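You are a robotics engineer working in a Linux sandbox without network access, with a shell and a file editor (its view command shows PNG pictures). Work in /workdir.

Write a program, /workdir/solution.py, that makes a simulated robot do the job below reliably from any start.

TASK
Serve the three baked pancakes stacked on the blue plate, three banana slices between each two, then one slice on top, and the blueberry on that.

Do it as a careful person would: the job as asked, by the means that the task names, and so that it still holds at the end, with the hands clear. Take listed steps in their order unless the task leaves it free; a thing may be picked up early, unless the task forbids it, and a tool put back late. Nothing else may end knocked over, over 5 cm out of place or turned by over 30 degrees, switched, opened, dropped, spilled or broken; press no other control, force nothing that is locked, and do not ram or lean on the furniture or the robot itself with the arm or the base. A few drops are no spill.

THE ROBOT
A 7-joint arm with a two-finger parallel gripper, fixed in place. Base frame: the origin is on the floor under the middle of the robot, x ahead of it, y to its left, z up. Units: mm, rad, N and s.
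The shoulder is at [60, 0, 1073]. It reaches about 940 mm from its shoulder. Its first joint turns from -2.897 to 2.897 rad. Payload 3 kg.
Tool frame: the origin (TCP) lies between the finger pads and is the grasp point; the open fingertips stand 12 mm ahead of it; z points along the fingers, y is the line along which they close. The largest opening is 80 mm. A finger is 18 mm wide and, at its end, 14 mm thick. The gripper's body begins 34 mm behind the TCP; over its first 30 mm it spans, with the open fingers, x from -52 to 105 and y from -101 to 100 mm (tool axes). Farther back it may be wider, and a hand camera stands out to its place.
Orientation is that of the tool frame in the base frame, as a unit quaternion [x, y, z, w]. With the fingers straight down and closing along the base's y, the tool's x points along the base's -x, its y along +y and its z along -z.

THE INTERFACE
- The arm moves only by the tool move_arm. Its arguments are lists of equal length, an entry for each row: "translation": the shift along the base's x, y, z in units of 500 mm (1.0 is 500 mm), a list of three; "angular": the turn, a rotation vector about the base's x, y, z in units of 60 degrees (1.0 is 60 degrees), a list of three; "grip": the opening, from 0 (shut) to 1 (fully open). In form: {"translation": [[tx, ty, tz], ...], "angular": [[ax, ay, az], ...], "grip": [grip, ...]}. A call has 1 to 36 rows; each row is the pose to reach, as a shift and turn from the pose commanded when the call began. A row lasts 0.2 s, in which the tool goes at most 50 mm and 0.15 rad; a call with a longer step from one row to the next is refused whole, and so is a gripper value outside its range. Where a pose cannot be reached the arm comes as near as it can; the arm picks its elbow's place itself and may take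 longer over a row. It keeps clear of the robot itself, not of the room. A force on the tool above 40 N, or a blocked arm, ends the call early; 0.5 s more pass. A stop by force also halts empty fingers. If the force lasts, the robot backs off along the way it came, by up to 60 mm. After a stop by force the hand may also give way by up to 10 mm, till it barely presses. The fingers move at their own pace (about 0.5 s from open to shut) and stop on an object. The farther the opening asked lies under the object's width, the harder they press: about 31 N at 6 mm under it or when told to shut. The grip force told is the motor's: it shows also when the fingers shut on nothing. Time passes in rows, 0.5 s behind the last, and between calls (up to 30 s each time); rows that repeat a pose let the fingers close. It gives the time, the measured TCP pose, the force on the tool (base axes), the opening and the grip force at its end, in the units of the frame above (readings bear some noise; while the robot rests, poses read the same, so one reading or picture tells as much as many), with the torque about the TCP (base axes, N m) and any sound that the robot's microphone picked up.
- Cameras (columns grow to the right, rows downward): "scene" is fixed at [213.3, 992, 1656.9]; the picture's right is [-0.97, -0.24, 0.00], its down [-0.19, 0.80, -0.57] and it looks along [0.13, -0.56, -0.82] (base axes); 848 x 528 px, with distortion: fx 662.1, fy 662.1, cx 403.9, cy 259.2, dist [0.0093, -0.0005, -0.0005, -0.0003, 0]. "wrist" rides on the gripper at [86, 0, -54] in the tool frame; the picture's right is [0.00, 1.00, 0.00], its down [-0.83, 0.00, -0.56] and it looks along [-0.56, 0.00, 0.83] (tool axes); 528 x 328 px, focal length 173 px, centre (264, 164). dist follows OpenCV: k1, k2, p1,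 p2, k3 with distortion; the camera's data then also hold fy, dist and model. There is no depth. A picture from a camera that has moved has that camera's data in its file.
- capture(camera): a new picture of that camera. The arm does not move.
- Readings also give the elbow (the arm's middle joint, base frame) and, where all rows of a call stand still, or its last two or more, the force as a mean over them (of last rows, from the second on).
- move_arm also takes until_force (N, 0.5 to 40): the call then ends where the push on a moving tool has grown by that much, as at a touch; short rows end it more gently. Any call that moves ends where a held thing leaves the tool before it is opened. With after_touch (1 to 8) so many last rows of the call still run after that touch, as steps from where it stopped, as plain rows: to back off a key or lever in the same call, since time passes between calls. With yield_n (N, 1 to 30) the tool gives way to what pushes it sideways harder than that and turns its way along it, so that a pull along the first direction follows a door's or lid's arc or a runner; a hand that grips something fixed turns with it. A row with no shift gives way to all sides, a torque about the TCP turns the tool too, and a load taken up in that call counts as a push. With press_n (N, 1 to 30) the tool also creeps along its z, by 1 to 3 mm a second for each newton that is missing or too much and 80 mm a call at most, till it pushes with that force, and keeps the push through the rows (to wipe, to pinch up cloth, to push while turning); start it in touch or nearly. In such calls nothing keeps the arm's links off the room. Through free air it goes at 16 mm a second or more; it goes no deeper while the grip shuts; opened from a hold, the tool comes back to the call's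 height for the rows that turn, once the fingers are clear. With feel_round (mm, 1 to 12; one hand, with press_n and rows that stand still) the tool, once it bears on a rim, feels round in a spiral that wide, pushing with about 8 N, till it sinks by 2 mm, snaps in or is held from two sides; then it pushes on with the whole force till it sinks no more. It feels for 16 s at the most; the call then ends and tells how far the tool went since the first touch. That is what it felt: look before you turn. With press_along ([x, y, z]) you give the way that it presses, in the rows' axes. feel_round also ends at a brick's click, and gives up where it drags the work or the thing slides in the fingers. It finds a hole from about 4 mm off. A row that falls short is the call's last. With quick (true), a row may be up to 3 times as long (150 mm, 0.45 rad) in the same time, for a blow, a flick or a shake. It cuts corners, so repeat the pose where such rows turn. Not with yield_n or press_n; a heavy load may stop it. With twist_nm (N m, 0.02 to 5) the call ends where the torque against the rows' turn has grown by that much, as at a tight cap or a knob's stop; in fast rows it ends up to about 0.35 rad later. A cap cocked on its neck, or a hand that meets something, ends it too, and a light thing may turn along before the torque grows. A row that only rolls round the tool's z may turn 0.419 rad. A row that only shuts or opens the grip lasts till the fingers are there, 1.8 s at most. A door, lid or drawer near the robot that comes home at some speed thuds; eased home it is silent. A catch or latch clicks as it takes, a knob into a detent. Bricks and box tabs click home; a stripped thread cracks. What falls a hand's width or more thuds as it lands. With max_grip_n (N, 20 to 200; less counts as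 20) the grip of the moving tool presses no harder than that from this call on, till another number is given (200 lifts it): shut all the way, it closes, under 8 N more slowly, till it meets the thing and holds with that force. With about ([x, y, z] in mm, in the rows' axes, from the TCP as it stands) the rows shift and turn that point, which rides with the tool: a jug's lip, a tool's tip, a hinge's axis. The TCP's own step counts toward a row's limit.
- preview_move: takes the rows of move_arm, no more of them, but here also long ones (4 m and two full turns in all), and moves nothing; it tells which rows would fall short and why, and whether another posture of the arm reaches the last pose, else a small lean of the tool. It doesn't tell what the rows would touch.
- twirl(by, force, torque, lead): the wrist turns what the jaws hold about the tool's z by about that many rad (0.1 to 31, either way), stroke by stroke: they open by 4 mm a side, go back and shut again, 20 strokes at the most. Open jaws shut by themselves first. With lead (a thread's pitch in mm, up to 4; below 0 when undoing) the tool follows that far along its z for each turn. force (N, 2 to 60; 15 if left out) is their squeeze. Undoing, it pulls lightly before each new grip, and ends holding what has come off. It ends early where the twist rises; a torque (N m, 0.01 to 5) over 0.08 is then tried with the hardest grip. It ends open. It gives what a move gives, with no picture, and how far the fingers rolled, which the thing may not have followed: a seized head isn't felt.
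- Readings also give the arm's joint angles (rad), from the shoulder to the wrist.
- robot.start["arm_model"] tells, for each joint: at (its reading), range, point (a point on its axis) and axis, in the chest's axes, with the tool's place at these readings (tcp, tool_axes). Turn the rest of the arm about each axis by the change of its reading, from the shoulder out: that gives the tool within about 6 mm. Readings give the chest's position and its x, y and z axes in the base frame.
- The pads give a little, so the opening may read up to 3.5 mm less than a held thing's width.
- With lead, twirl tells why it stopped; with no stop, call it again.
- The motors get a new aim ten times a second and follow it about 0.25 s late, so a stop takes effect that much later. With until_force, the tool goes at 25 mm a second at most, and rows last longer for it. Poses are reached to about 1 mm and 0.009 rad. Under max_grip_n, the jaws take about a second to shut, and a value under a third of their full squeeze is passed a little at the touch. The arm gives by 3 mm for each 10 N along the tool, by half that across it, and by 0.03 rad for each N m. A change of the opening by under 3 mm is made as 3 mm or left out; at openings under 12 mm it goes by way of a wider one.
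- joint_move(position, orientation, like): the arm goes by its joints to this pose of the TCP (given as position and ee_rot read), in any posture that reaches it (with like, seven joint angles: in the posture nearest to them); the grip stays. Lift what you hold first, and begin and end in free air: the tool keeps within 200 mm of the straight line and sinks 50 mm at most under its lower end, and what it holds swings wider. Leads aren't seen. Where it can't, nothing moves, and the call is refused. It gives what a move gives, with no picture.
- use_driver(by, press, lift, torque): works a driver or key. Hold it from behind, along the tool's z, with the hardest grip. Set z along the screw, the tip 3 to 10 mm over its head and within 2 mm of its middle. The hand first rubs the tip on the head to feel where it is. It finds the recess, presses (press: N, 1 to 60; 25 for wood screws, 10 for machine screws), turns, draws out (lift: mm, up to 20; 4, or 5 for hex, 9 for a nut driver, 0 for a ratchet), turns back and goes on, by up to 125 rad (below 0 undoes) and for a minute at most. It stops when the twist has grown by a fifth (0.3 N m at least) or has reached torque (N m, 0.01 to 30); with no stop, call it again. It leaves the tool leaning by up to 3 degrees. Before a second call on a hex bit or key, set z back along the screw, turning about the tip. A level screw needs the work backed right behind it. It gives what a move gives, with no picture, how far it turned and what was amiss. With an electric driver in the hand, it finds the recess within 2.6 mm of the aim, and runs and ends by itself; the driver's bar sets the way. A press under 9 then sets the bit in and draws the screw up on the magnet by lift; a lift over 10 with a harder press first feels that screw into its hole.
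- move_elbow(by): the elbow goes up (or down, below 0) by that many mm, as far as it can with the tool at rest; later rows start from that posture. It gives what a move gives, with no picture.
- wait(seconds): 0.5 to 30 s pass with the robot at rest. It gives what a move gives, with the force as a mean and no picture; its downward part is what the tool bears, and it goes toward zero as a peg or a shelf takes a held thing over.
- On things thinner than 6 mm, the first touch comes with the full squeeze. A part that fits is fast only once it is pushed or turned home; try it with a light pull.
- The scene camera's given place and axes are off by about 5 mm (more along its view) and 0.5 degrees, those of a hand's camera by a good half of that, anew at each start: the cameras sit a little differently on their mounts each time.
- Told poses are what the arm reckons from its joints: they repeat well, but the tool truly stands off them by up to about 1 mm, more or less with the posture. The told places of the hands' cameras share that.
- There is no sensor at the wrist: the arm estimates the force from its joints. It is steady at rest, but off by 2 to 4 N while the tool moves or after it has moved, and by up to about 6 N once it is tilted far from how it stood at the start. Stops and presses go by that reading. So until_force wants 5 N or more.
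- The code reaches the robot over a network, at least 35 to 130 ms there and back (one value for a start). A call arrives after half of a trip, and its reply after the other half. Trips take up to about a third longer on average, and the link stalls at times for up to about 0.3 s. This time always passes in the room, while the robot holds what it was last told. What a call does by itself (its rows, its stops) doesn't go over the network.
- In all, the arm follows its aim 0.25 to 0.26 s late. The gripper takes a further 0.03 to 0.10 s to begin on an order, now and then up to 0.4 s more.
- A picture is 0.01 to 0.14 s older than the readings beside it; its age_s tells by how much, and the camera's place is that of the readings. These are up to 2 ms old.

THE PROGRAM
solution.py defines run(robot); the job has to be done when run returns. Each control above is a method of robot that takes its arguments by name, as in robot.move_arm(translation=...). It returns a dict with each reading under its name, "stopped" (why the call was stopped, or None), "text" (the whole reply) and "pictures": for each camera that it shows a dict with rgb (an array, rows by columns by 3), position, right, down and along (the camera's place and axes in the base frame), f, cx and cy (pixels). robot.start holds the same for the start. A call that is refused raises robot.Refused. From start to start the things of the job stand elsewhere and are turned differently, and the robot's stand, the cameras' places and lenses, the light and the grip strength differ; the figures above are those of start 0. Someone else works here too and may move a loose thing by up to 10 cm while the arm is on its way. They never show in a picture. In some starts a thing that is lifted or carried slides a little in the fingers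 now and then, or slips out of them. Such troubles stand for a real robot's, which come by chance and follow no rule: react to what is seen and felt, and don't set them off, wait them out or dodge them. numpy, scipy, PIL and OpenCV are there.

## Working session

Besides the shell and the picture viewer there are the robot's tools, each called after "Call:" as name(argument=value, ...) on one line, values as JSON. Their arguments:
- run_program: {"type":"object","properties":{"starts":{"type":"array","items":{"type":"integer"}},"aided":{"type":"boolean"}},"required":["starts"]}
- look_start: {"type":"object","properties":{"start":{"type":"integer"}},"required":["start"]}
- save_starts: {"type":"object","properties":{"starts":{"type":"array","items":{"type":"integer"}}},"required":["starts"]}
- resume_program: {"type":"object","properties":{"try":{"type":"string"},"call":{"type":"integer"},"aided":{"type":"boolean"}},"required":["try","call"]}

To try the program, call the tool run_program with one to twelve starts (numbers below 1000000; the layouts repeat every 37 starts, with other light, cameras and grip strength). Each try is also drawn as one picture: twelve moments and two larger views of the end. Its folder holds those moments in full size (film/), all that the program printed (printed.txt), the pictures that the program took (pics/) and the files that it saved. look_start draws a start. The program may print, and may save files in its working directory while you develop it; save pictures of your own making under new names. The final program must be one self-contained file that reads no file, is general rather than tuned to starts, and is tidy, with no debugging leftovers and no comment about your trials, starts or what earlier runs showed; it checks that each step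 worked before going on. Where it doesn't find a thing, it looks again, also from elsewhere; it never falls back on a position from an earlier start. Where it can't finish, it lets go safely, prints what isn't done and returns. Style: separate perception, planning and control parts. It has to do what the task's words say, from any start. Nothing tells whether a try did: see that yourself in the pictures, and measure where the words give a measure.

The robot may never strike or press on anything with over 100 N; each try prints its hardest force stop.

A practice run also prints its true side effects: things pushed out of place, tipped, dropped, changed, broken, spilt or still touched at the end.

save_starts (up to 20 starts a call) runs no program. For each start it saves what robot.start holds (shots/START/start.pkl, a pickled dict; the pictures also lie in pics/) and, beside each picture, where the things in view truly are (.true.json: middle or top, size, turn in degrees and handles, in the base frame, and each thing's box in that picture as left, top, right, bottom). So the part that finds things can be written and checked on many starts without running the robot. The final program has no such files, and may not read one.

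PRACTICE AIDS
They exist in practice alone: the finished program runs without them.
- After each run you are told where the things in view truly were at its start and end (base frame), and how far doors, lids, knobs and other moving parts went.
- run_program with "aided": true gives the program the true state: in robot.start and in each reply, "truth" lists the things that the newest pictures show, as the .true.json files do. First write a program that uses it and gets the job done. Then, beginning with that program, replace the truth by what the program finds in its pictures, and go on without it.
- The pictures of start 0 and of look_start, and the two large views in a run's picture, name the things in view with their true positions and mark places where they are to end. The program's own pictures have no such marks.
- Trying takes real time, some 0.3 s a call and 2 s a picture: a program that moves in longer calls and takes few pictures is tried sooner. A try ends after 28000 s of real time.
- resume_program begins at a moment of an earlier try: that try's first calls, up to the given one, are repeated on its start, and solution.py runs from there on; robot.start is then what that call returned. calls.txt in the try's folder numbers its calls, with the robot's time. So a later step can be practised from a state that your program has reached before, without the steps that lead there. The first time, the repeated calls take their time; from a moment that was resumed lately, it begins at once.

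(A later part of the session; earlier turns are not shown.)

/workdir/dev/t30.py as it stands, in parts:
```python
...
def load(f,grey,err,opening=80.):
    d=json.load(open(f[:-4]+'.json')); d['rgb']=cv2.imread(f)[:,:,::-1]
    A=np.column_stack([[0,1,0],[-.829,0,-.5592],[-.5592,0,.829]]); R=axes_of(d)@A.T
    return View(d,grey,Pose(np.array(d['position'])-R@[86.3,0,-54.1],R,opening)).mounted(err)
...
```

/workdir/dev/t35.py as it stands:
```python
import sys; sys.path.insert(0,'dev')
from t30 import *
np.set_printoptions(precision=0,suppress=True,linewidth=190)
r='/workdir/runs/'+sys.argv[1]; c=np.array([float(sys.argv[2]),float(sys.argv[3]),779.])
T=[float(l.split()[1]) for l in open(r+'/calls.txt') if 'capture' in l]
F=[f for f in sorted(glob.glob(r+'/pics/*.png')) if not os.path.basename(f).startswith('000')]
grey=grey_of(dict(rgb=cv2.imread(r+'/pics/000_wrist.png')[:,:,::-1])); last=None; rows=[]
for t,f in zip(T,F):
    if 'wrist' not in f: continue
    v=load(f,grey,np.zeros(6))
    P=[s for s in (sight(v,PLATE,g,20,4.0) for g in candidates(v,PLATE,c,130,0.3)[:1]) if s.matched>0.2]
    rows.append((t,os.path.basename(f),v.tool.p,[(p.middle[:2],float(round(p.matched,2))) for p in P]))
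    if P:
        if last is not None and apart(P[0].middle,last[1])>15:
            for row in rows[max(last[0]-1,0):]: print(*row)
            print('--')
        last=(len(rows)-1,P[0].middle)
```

Call:
run_program(starts=[40700,40741,40781,40821,40861,40901,40941,40981,41021,41061,41101,41141])

```text
start 40700: the program ran to its end; ended at 342 s after 294 calls; force stops 0; side effects: none; picture: runs/057_start40700/film.png
truly, at the start (base frame, mm): baked pancake middle [189.0, 703.0, 821.0], turned -43.0 degrees; baked pancake middle [268.0, 629.0, 821.0], turned 27.0 degrees; baked pancake middle [358.0, 715.0, 821.0], turned 97.0 degrees; banana slice middle [630.0, 414.0, 779.0], turned -71.0 degrees; banana slice middle [652.0, 351.0, 779.0], turned -40.0 degrees; banana slice middle [673.0, 289.0, 779.0], turned -9.0 degrees; banana slice middle [697.0, 436.0, 779.0], turned 22.0 degrees; banana slice middle [718.0, 374.0, 779.0], turned 53.0 degrees; banana slice middle [739.0, 311.0, 779.0], turned 84.0 degrees; banana slice middle [793.0, 364.0, 779.0], turned 115.0 degrees; blueberry middle [771.0, 429.0, 778.0], turned -71.0 degrees; blue plate middle [491.0, 566.0, 770.0], turned -28.0 degrees; pancake rack middle [279.0, 720.0, 787.0], turned -43.0 degrees
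truly, at the end (base frame, mm): baked pancake middle [561.0, 629.0, 826.0], turned -90.0 degrees; baked pancake middle [560.0, 630.0, 799.0], turned -14.0 degrees; baked pancake middle [559.0, 629.0, 772.0], turned 66.0 degrees; banana slice middle [592.0, 624.0, 786.0], turned -28.0 degrees; banana slice middle [542.0, 603.0, 786.0], turned -20.0 degrees; banana slice middle [542.0, 603.0, 813.0], turned 16.0 degrees; banana slice middle [593.0, 625.0, 813.0], turned 88.0 degrees; banana slice middle [561.0, 629.0, 840.0], turned 110.0 degrees; blueberry middle [562.0, 629.0, 854.0], turned -51.0 degrees; blue plate middle [560.0, 626.0, 770.0], turned -29.0 degrees; pancake rack middle [279.0, 720.0, 787.0], turned -43.0 degrees; fruit board middle [718.0, 374.0, 766.0], turned -71.0 degrees
Done: three pancakes, three slices between each two, and a slice and the berry on top.

start 40741: the program ran to its end; ended at 371 s after 286 calls; force stops 0; side effects: none; picture: runs/057_start40741/film.png
truly, at the start (base frame, mm): baked pancake middle [155.0, 781.0, 821.0], turned -46.0 degrees; baked pancake middle [230.0, 704.0, 821.0], turned 24.0 degrees; baked pancake middle [325.0, 784.0, 821.0], turned 94.0 degrees; banana slice middle [510.0, 335.0, 779.0], turned -55.0 degrees; banana slice middle [548.0, 281.0, 779.0], turned -24.0 degrees; banana slice middle [586.0, 227.0, 779.0], turned 7.0 degrees; banana slice middle [568.0, 375.0, 779.0], turned 38.0 degrees; banana slice middle [606.0, 321.0, 779.0], turned 69.0 degrees; banana slice middle [644.0, 267.0, 779.0], turned 100.0 degrees; banana slice middle [680.0, 334.0, 779.0], turned 131.0 degrees; blueberry middle [641.0, 389.0, 778.0], turned -55.0 degrees; blue plate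 middle [434.0, 563.0, 770.0], turned -48.0 degrees; fruit board middle [606.0, 321.0, 766.0], turned -55.0 degrees
truly, at the end (base frame, mm): baked pancake middle [434.0, 562.0, 826.0], turned -122.0 degrees; baked pancake middle [437.0, 561.0, 799.0], turned -35.0 degrees; baked pancake middle [437.0, 562.0, 772.0], turned 137.0 degrees; banana slice middle [436.0, 593.0, 786.0], turned 56.0 degrees; banana slice middle [433.0, 562.0, 840.0], turned 146.0 degrees; banana slice middle [442.0, 593.0, 813.0], turned 159.0 degrees; blueberry middle [433.0, 562.0, 854.0], turned -33.0 degrees; blue plate middle [434.0, 563.0, 770.0], turned -48.0 degrees; pancake rack middle [246.0, 794.0, 787.0], turned -46.0 degrees; fruit board middle [606.0, 321.0, 766.0], turned -55.0 degrees
Done: three pancakes, three slices between each two, and a slice and the berry on top.

start 40781: the program ran to its end; ended at 388 s after 286 calls; force stops 0; side effects: none; picture: runs/057_start40781/film.png
truly, at the start (base frame, mm): baked pancake middle [167.0, 749.0, 821.0], turned -37.0 degrees; baked pancake middle [253.0, 684.0, 821.0], turned 33.0 degrees; baked pancake middle [334.0, 778.0, 821.0], turned 103.0 degrees; banana slice middle [583.0, 409.0, 779.0], turned -58.0 degrees; banana slice middle [618.0, 353.0, 779.0], turned -27.0 degrees; banana slice middle [653.0, 297.0, 779.0], turned 4.0 degrees; banana slice middle [642.0, 446.0, 779.0], turned 35.0 degrees; banana slice middle [677.0, 390.0, 779.0], turned 66.0 degrees; banana slice middle [712.0, 334.0, 779.0], turned 97.0 degrees; banana slice middle [752.0, 398.0, 779.0], turned 128.0 degrees; blueberry middle [716.0, 456.0, 778.0], turned -58.0 degrees; blue plate middle [422.0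, 537.0, 770.0], turned -54.0 degrees; fruit board middle [677.0, 390.0, 766.0], turned -58.0 degrees
truly, at the end (base frame, mm): baked pancake middle [417.0, 542.0, 826.0], turned -114.0 degrees; baked pancake middle [419.0, 539.0, 772.0], turned -48.0 degrees; baked pancake middle [419.0, 541.0, 799.0], turned 120.0 degrees; banana slice middle [447.0, 556.0, 786.0], turned -4.0 degrees; banana slice middle [445.0, 524.0, 813.0], turned 87.0 degrees; banana slice middle [418.0, 543.0, 840.0], turned 140.0 degrees; blueberry middle [418.0, 544.0, 854.0], turned -39.0 degrees; blue plate middle [422.0, 537.0, 770.0], turned -54.0 degrees; pancake rack middle [254.0, 776.0, 787.0], turned -37.0 degrees; fruit board middle [677.0, 390.0, 766.0], turned -58.0 degrees
Done: three pancakes, three slices between each two, and a slice and the berry on top.

start 40821: the program ran to its end; ended at 345 s after 289 calls; force stops 0; side effects: none; picture: runs/057_start40821/film.png
truly, at the start (base frame, mm): baked pancake middle [60.0, 829.0, 821.0], turned -38.0 degrees; baked pancake middle [146.0, 764.0, 821.0], turned 32.0 degrees; baked pancake middle [228.0, 857.0, 821.0], turned 102.0 degrees; banana slice middle [511.0, 493.0, 779.0], turned -72.0 degrees; banana slice middle [532.0, 430.0, 779.0], turned -41.0 degrees; banana slice middle [552.0, 367.0, 779.0], turned -10.0 degrees; banana slice middle [578.0, 515.0, 779.0], turned 21.0 degrees; banana slice middle [598.0, 452.0, 779.0], turned 52.0 degrees; banana slice middle [619.0, 389.0, 779.0], turned 83.0 degrees; banana slice middle [673.0, 442.0, 779.0], turned 114.0 degrees; blueberry middle [652.0, 506.0, 778.0], turned -72.0 degrees; blue plate middle [416.0, 710.0, 770.0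], turned -24.0 degrees
truly, at the end (base frame, mm): baked pancake middle [419.0, 704.0, 826.0], turned -99.0 degrees; baked pancake middle [418.0, 706.0, 799.0], turned -17.0 degrees; baked pancake middle [416.0, 706.0, 772.0], turned 110.0 degrees; banana slice middle [448.0, 701.0, 786.0], turned -29.0 degrees; banana slice middle [451.0, 701.0, 813.0], turned 73.0 degrees; banana slice middle [420.0, 704.0, 840.0], turned 111.0 degrees; blueberry middle [421.0, 704.0, 854.0], turned -49.0 degrees; blue plate middle [416.0, 710.0, 770.0], turned -24.0 degrees; pancake rack middle [148.0, 855.0, 787.0], turned -38.0 degrees; fruit board middle [598.0, 452.0, 766.0], turned -72.0 degrees
Done: three pancakes, three slices between each two, and a slice and the berry on top.

start 40861: the program ran to its end; ended at 359 s after 288 calls; force stops 0; side effects: none; picture: runs/057_start40861/film.png
truly, at the start (base frame, mm): baked pancake middle [210.0, 751.0, 821.0], turned -39.0 degrees; baked pancake middle [294.0, 683.0, 821.0], turned 31.0 degrees; baked pancake middle [378.0, 775.0, 821.0], turned 101.0 degrees; banana slice middle [597.0, 347.0, 779.0], turned -35.0 degrees; banana slice middle [651.0, 309.0, 779.0], turned -4.0 degrees; banana slice middle [705.0, 271.0, 779.0], turned 27.0 degrees; banana slice middle [637.0, 404.0, 779.0], turned 58.0 degrees; banana slice middle [691.0, 366.0, 779.0], turned 89.0 degrees; banana slice middle [745.0, 328.0, 779.0], turned 120.0 degrees; banana slice middle [757.0, 403.0, 779.0], turned 151.0 degrees; blueberry middle [701.0, 442.0, 778.0], turned -35.0 degrees; blue plate middle [495.0, 599.0, 770.0], turned -17.0 degrees
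truly, at the end (base frame, mm): baked pancake middle [493.0, 594.0, 826.0], turned -93.0 degrees; baked pancake middle [494.0, 596.0, 799.0], turned 1.0 degrees; baked pancake middle [494.0, 596.0, 772.0], turned 107.0 degrees; banana slice middle [493.0, 595.0, 840.0], turned 59.0 degrees; banana slice middle [527.0, 598.0, 786.0], turned 75.0 degrees; banana slice middle [483.0, 566.0, 786.0], turned 112.0 degrees; banana slice middle [473.0, 572.0, 813.0], turned 152.0 degrees; banana slice middle [524.0, 586.0, 813.0], turned 173.0 degrees; blueberry middle [494.0, 595.0, 854.0], turned -15.0 degrees; blue plate middle [495.0, 599.0, 770.0], turned -17.0 degrees; pancake rack middle [298.0, 775.0, 787.0], turned -39.0 degrees; fruit board middle [691.0, 366.0, 766.0], turned -35.0 degrees
Done: three pancakes, three slices between each two, and a slice and the berry on top.

start 40901: the program ran to its end; ended at 347 s after 286 calls; force stops 0; side effects: none; picture: runs/057_start40901/film.png
truly, at the start (base frame, mm): baked pancake middle [138.0, 774.0, 821.0], turned -55.0 degrees; baked pancake middle [199.0, 686.0, 821.0], turned 15.0 degrees; baked pancake middle [306.0, 749.0, 821.0], turned 85.0 degrees; banana slice middle [425.0, 234.0, 779.0], turned -33.0 degrees; banana slice middle [480.0, 198.0, 779.0], turned -2.0 degrees; banana slice middle [535.0, 162.0, 779.0], turned 29.0 degrees; banana slice middle [463.0, 293.0, 779.0], turned 60.0 degrees; banana slice middle [518.0, 257.0, 779.0], turned 91.0 degrees; banana slice middle [574.0, 221.0, 779.0], turned 122.0 degrees; banana slice middle [583.0, 296.0, 779.0], turned 153.0 degrees; blueberry middle [526.0, 333.0, 778.0], turned -33.0 degrees; blue plate middle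 [361.0, 521.0, 770.0], turned -164.0 degrees
truly, at the end (base frame, mm): baked pancake middle [356.0, 522.0, 799.0], turned -129.0 degrees; baked pancake middle [355.0, 522.0, 826.0], turned -48.0 degrees; baked pancake middle [357.0, 523.0, 772.0], turned 105.0 degrees; banana slice middle [364.0, 553.0, 786.0], turned 40.0 degrees; banana slice middle [359.0, 553.0, 813.0], turned 109.0 degrees; banana slice middle [355.0, 522.0, 840.0], turned 160.0 degrees; banana slice middle [381.0, 502.0, 786.0], turned 126.0 degrees; banana slice middle [385.0, 506.0, 813.0], turned 179.0 degrees; blueberry middle [356.0, 523.0, 854.0], turned 97.0 degrees; blue plate middle [361.0, 521.0, 770.0], turned -164.0 degrees; pancake rack middle [229.0, 772.0, 787.0], turned -55.0 degrees; fruit board middle [518.0, 257.0, 766.0], turned -33.0 degrees
Done: three pancakes, three slices between each two, and a slice and the berry on top.

start 40941: the program ran to its end; ended at 375 s after 289 calls; force stops 0; side effects: none; picture: runs/057_start40941/film.png
truly, at the start (base frame, mm): baked pancake middle [10.0, 824.0, 821.0], turned -69.0 degrees; baked pancake middle [49.0, 723.0, 821.0], turned 1.0 degrees; baked pancake middle [167.0, 760.0, 821.0], turned 71.0 degrees; banana slice middle [436.0, 410.0, 779.0], turned -36.0 degrees; banana slice middle [489.0, 371.0, 779.0], turned -5.0 degrees; banana slice middle [542.0, 332.0, 779.0], turned 26.0 degrees; banana slice middle [477.0, 466.0, 779.0], turned 57.0 degrees; banana slice middle [530.0, 427.0, 779.0], turned 88.0 degrees; banana slice middle [584.0, 388.0, 779.0], turned 119.0 degrees; banana slice middle [597.0, 462.0, 779.0], turned 150.0 degrees; blueberry middle [542.0, 503.0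, 778.0], turned -36.0 degrees; blue plate middle [323.0, 598.0, 770.0], turned -57.0 degrees; fruit board middle [530.0, 427.0, 766.0], turned -36.0 degrees
truly, at the end (base frame, mm): baked pancake middle [320.0, 597.0, 799.0], turned -111.0 degrees; baked pancake middle [321.0, 596.0, 826.0], turned -64.0 degrees; baked pancake middle [321.0, 598.0, 772.0], turned 108.0 degrees; banana slice middle [321.0, 596.0, 840.0], turned 147.0 degrees; banana slice middle [353.0, 589.0, 786.0], turned 73.0 degrees; blueberry middle [321.0, 596.0, 854.0], turned -16.0 degrees; blue plate middle [323.0, 598.0, 770.0], turned -57.0 degrees; pancake rack middle [99.0, 800.0, 787.0], turned -69.0 degrees; fruit board middle [530.0, 427.0, 766.0], turned -36.0 degrees
Done: three pancakes, three slices between each two, and a slice and the berry on top.

start 40981: the program ran to its end; ended at 369 s after 286 calls; force stops 0; side effects: none; picture: runs/057_start40981/film.png
truly, at the start (base frame, mm): baked pancake middle [174.0, 744.0, 821.0], turned -72.0 degrees; baked pancake middle [207.0, 642.0, 821.0], turned -2.0 degrees; baked pancake middle [328.0, 672.0, 821.0], turned 68.0 degrees; banana slice middle [494.0, 276.0, 779.0], turned -42.0 degrees; banana slice middle [543.0, 232.0, 779.0], turned -11.0 degrees; banana slice middle [592.0, 188.0, 779.0], turned 20.0 degrees; banana slice middle [541.0, 328.0, 779.0], turned 51.0 degrees; banana slice middle [590.0, 284.0, 779.0], turned 82.0 degrees; banana slice middle [639.0, 240.0, 779.0], turned 113.0 degrees; banana slice middle [660.0, 312.0, 779.0], turned 144.0 degrees; blueberry middle [610.0, 358.0, 778.0], turned -42.0 degrees; blue plate middle [469.0, 534.0, 770.0], turned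 -61.0 degrees
truly, at the end (base frame, mm): baked pancake middle [467.0, 534.0, 826.0], turned -115.0 degrees; baked pancake middle [467.0, 535.0, 799.0], turned -47.0 degrees; baked pancake middle [467.0, 535.0, 772.0], turned 95.0 degrees; banana slice middle [468.0, 567.0, 813.0], turned 123.0 degrees; banana slice middle [467.0, 534.0, 840.0], turned 173.0 degrees; blueberry middle [468.0, 534.0, 854.0], turned -22.0 degrees; blue plate middle [469.0, 534.0, 770.0], turned -61.0 degrees; pancake rack middle [261.0, 716.0, 787.0], turned -72.0 degrees; fruit board middle [590.0, 284.0, 766.0], turned -42.0 degrees
Done: three pancakes, three slices between each two, and a slice and the berry on top.

start 41021: the program ran to its end; ended at 360 s after 289 calls; force stops 0; side effects: none; picture: runs/057_start41021/film.png
truly, at the start (base frame, mm): baked pancake middle [235.0, 687.0, 821.0], turned -38.0 degrees; baked pancake middle [319.0, 620.0, 821.0], turned 32.0 degrees; baked pancake middle [403.0, 712.0, 821.0], turned 102.0 degrees; banana slice middle [567.0, 338.0, 779.0], turned -49.0 degrees; banana slice middle [610.0, 288.0, 779.0], turned -18.0 degrees; banana slice middle [653.0, 238.0, 779.0], turned 13.0 degrees; banana slice middle [620.0, 384.0, 779.0], turned 44.0 degrees; banana slice middle [663.0, 334.0, 779.0], turned 75.0 degrees; banana slice middle [706.0, 284.0, 779.0], turned 106.0 degrees; banana slice middle [736.0, 353.0, 779.0], turned 137.0 degrees; blueberry middle [691.0, 404.0, 778.0], turned -49.0 degrees; blue plate middle [487.0, 539.0, 770.0], turned -39.0 degrees
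truly, at the end (base frame, mm): baked pancake middle [490.0, 538.0, 826.0], turned -104.0 degrees; baked pancake middle [488.0, 538.0, 772.0], turned -7.0 degrees; baked pancake middle [489.0, 538.0, 799.0], turned 120.0 degrees; banana slice middle [491.0, 538.0, 840.0], turned 41.0 degrees; banana slice middle [515.0, 557.0, 786.0], turned 97.0 degrees; banana slice middle [490.0, 570.0, 813.0], turned 162.0 degrees; blueberry middle [491.0, 538.0, 854.0], turned -31.0 degrees; blue plate middle [487.0, 539.0, 770.0], turned -39.0 degrees; pancake rack middle [323.0, 711.0, 787.0], turned -38.0 degrees; fruit board middle [663.0, 334.0, 766.0], turned -49.0 degrees
Done: three pancakes, three slices between each two, and a slice and the berry on top.

start 41061: the program ran to its end; ended at 356 s after 286 calls; force stops 0; side effects: none; picture: runs/057_start41061/film.png
truly, at the start (base frame, mm): baked pancake middle [64.0, 691.0, 821.0], turned -19.0 degrees; baked pancake middle [166.0, 655.0, 821.0], turned 51.0 degrees; baked pancake middle [214.0, 770.0, 821.0], turned 121.0 degrees; banana slice middle [492.0, 396.0, 779.0], turned -40.0 degrees; banana slice middle [543.0, 353.0, 779.0], turned -9.0 degrees; banana slice middle [593.0, 311.0, 779.0], turned 22.0 degrees; banana slice middle [537.0, 449.0, 779.0], turned 53.0 degrees; banana slice middle [587.0, 407.0, 779.0], turned 84.0 degrees; banana slice middle [638.0, 365.0, 779.0], turned 115.0 degrees; banana slice middle [656.0, 438.0, 779.0], turned 146.0 degrees; blueberry middle [604.0, 482.0, 778.0], turned -40.0 degrees; blue plate middle [354.0, 561.0, 770.0], turned -57.0 degrees
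truly, at the end (base frame, mm): baked pancake middle [354.0, 561.0, 772.0], turned -79.0 degrees; baked pancake middle [353.0, 563.0, 799.0], turned 13.0 degrees; baked pancake middle [355.0, 564.0, 826.0], turned 125.0 degrees; banana slice middle [379.0, 584.0, 813.0], turned 53.0 degrees; banana slice middle [385.0, 563.0, 786.0], turned 69.0 degrees; banana slice middle [355.0, 565.0, 840.0], turned 145.0 degrees; blueberry middle [355.0, 567.0, 854.0], turned -19.0 degrees; blue plate middle [354.0, 561.0, 770.0], turned -57.0 degrees; pancake rack middle [139.0, 743.0, 787.0], turned -19.0 degrees; fruit board middle [587.0, 407.0, 766.0], turned -40.0 degrees
Done: three pancakes, three slices between each two, and a slice and the berry on top.

start 41101: the program ran to its end; ended at 355 s after 290 calls; force stops 0; side effects: none; picture: runs/057_start41101/film.png
truly, at the start (base frame, mm): baked pancake middle [80.0, 704.0, 821.0], turned -24.0 degrees; baked pancake middle [179.0, 660.0, 821.0], turned 46.0 degrees; baked pancake middle [237.0, 769.0, 821.0], turned 116.0 degrees; banana slice middle [584.0, 439.0, 779.0], turned -67.0 degrees; banana slice middle [609.0, 378.0, 779.0], turned -36.0 degrees; banana slice middle [635.0, 318.0, 779.0], turned -5.0 degrees; banana slice middle [648.0, 466.0, 779.0], turned 26.0 degrees; banana slice middle [674.0, 406.0, 779.0], turned 57.0 degrees; banana slice middle [700.0, 345.0, 779.0], turned 88.0 degrees; banana slice middle [749.0, 402.0, 779.0], turned 119.0 degrees; blueberry middle [723.0, 464.0, 778.0], turned -67.0 degrees; blue plate middle [371.0, 558.0, 770.0], turned -42.0 degrees; fruit board middle [674.0, 406.0, 766.0], turned -67.0 degrees
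truly, at the end (base frame, mm): baked pancake middle [375.0, 557.0, 826.0], turned -91.0 degrees; baked pancake middle [374.0, 557.0, 772.0], turned -20.0 degrees; baked pancake middle [375.0, 557.0, 799.0], turned 131.0 degrees; banana slice middle [396.0, 580.0, 786.0], turned -11.0 degrees; banana slice middle [407.0, 547.0, 813.0], turned 81.0 degrees; banana slice middle [375.0, 558.0, 840.0], turned 134.0 degrees; blueberry middle [375.0, 559.0, 854.0], turned -71.0 degrees; blue plate middle [371.0, 558.0, 770.0], turned -42.0 degrees; pancake rack middle [160.0, 749.0, 787.0], turned -24.0 degrees
Done: three pancakes, three slices between each two, and a slice and the berry on top.

start 41141: the program ran to its end; ended at 360 s after 287 calls; force stops 0; side effects: none; picture: runs/057_start41141/film.png
truly, at the start (base frame, mm): baked pancake middle [131.0, 740.0, 821.0], turned -54.0 degrees; baked pancake middle [194.0, 652.0, 821.0], turned 16.0 degrees; baked pancake middle [299.0, 719.0, 821.0], turned 86.0 degrees; banana slice middle [525.0, 299.0, 779.0], turned -57.0 degrees; banana slice middle [561.0, 243.0, 779.0], turned -26.0 degrees; banana slice middle [597.0, 187.0, 779.0], turned 5.0 degrees; banana slice middle [584.0, 336.0, 779.0], turned 36.0 degrees; banana slice middle [620.0, 281.0, 779.0], turned 67.0 degrees; banana slice middle [656.0, 225.0, 779.0], turned 98.0 degrees; banana slice middle [695.0, 290.0, 779.0], turned 129.0 degrees; blueberry middle [658.0, 347.0, 778.0], turned -57.0 degrees; blue plate middle [428.0, 501.0, 770.0], turned -69.0 degrees; fruit board middle [620.0, 281.0, 766.0], turned -57.0 degrees
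truly, at the end (base frame, mm): baked pancake middle [430.0, 501.0, 826.0], turned -114.0 degrees; baked pancake middle [430.0, 501.0, 799.0], turned -54.0 degrees; baked pancake middle [427.0, 502.0, 772.0], turned 99.0 degrees; banana slice middle [459.0, 486.0, 813.0], turned 91.0 degrees; banana slice middle [431.0, 500.0, 840.0], turned 130.0 degrees; blueberry middle [431.0, 499.0, 854.0], turned -34.0 degrees; blue plate middle [428.0, 501.0, 770.0], turned -69.0 degrees; pancake rack middle [222.0, 739.0, 787.0], turned -54.0 degrees; fruit board middle [620.0, 281.0, 766.0], turned -57.0 degrees
Done: three pancakes, three slices between each two, and a slice and the berry on top.
```

```bash
cd /workdir && cat > dev/t36.py <<'E'
import cv2,json,glob,numpy as np,sys
cols=[]
for r in sorted(glob.glob('/workdir/runs/056_start*'))+sorted(glob.glob('/workdir/runs/057_start*')):
    F=sorted(glob.glob(r+'/pics/*_wrist.png'))[1:]; J=[json.load(open(f[:-4]+'.json')) for f in F]
    def plate(i):
        c=cv2.imread(F[i])[60:270,160:370].astype(int); return J[i]['along'][2]<-0.9 and ((c[...,0]-c[...,2])>20).mean()>0.2
    side=[i for i in range(1,len(F)) if J[i-1]['along'][2]<-0.9 and J[i-1]['position'][2]>1020 and J[i]['along'][2]>-0.6 and J[i]['position'][2]<960]
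    pick=[next(k for k in range(i-2,0,-1) if plate(k)) for i in side[-2:]]+[len(F)-1]
    t=np.vstack([cv2.resize(cv2.imread(F[k])[79:229,189:339],(112,112),interpolation=cv2.INTER_AREA) for k in pick])
    cv2.putText(t,r.split('start')[-1],(2,11),0,0.4,(0,255,255),1); cols.append(t)
im=np.vstack([np.hstack(cols[:7]),np.hstack(cols[7:])]); cv2.imwrite('/workdir/dev/a.png',cv2.resize(im,None,fx=1.5,fy=1.5))
E
python dev/t36.py; python dev/t35.py 057_start40700 525 596; cat runs/05[67]_*/printed.txt | sort | uniq -c; md5sum solution.py runs/057_start41141/solution.py; grep -n -i "truth\|pickle\|open(\|import \|trial\|start [0-9]\|debug" solution.py
```

```text
     14 Done: three pancakes, three slices between each two, and a slice and the berry on top.
7ae4a07e8f731a1bb267e73f08564e19  solution.py
7ae4a07e8f731a1bb267e73f08564e19  runs/057_start41141/solution.py
6:from collections import namedtuple
7:from dataclasses import dataclass, field, replace
8:from itertools import product
10:import cv2
11:import numpy as np
12:from scipy.optimize import least_squares
13:from scipy.spatial.transform import Rotation
```

View /workdir/dev/a.png

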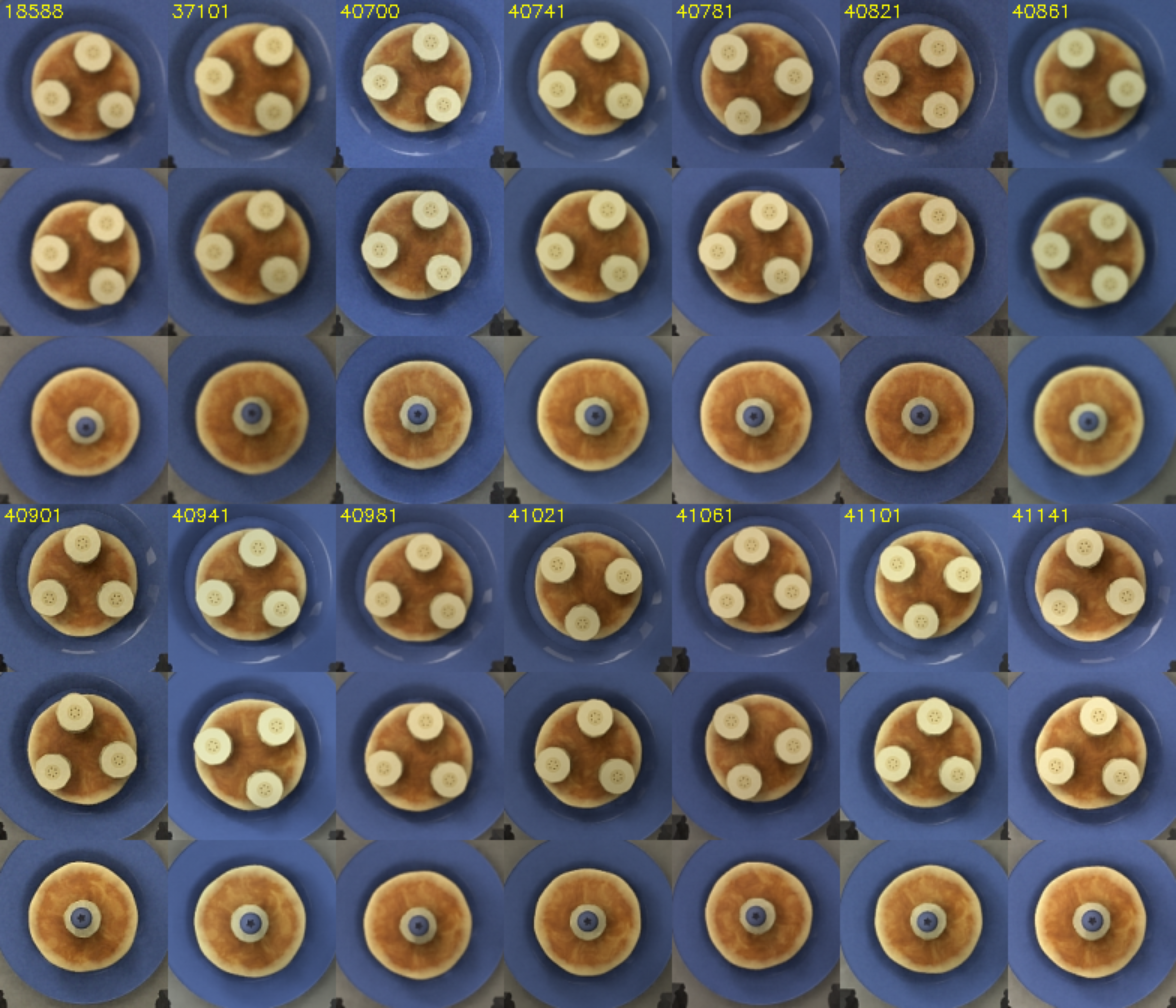

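View /workdir/runs/057_start40700/film.png

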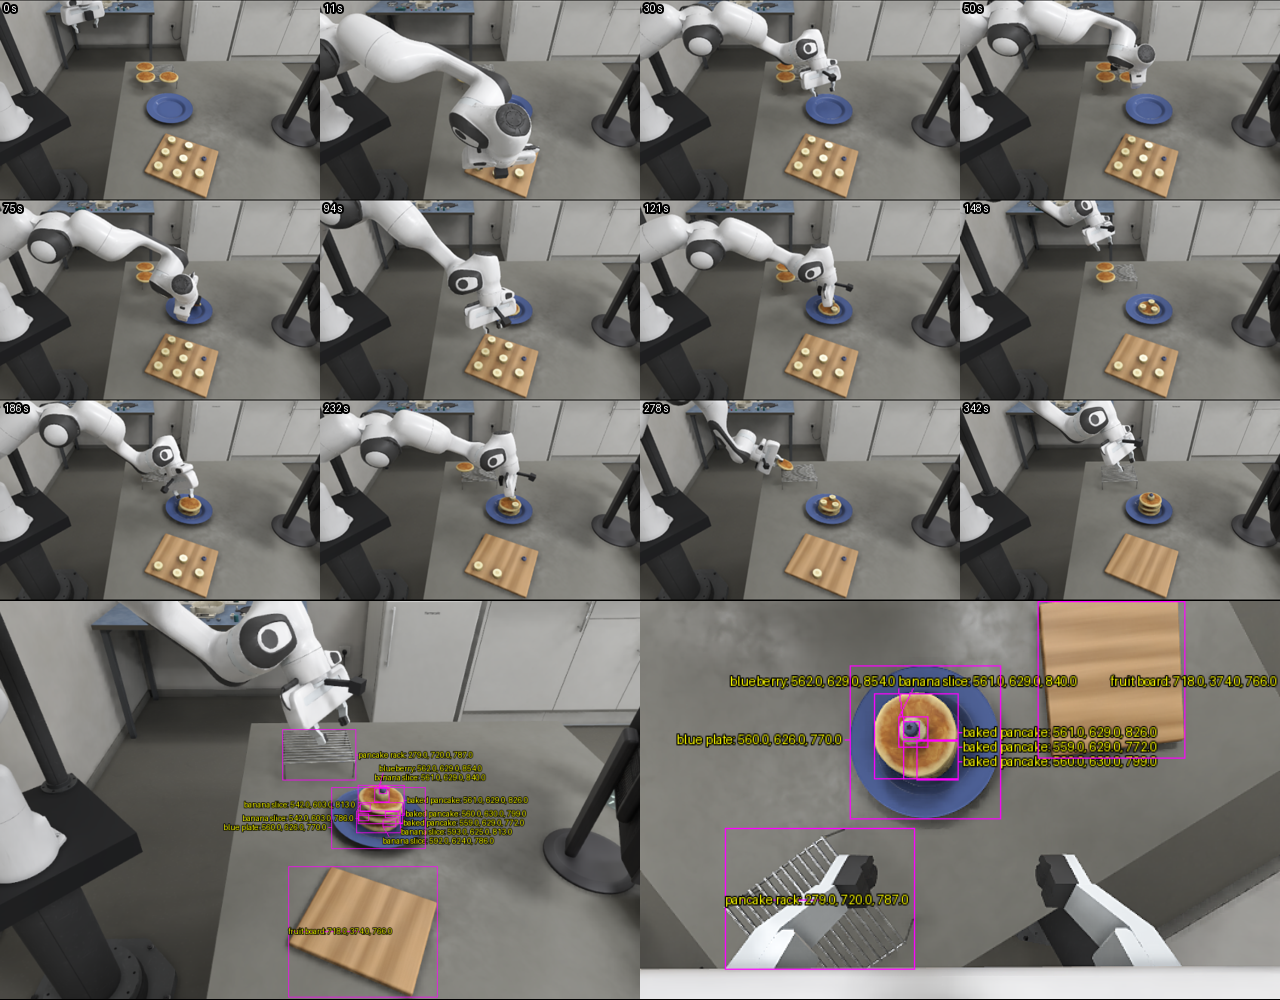

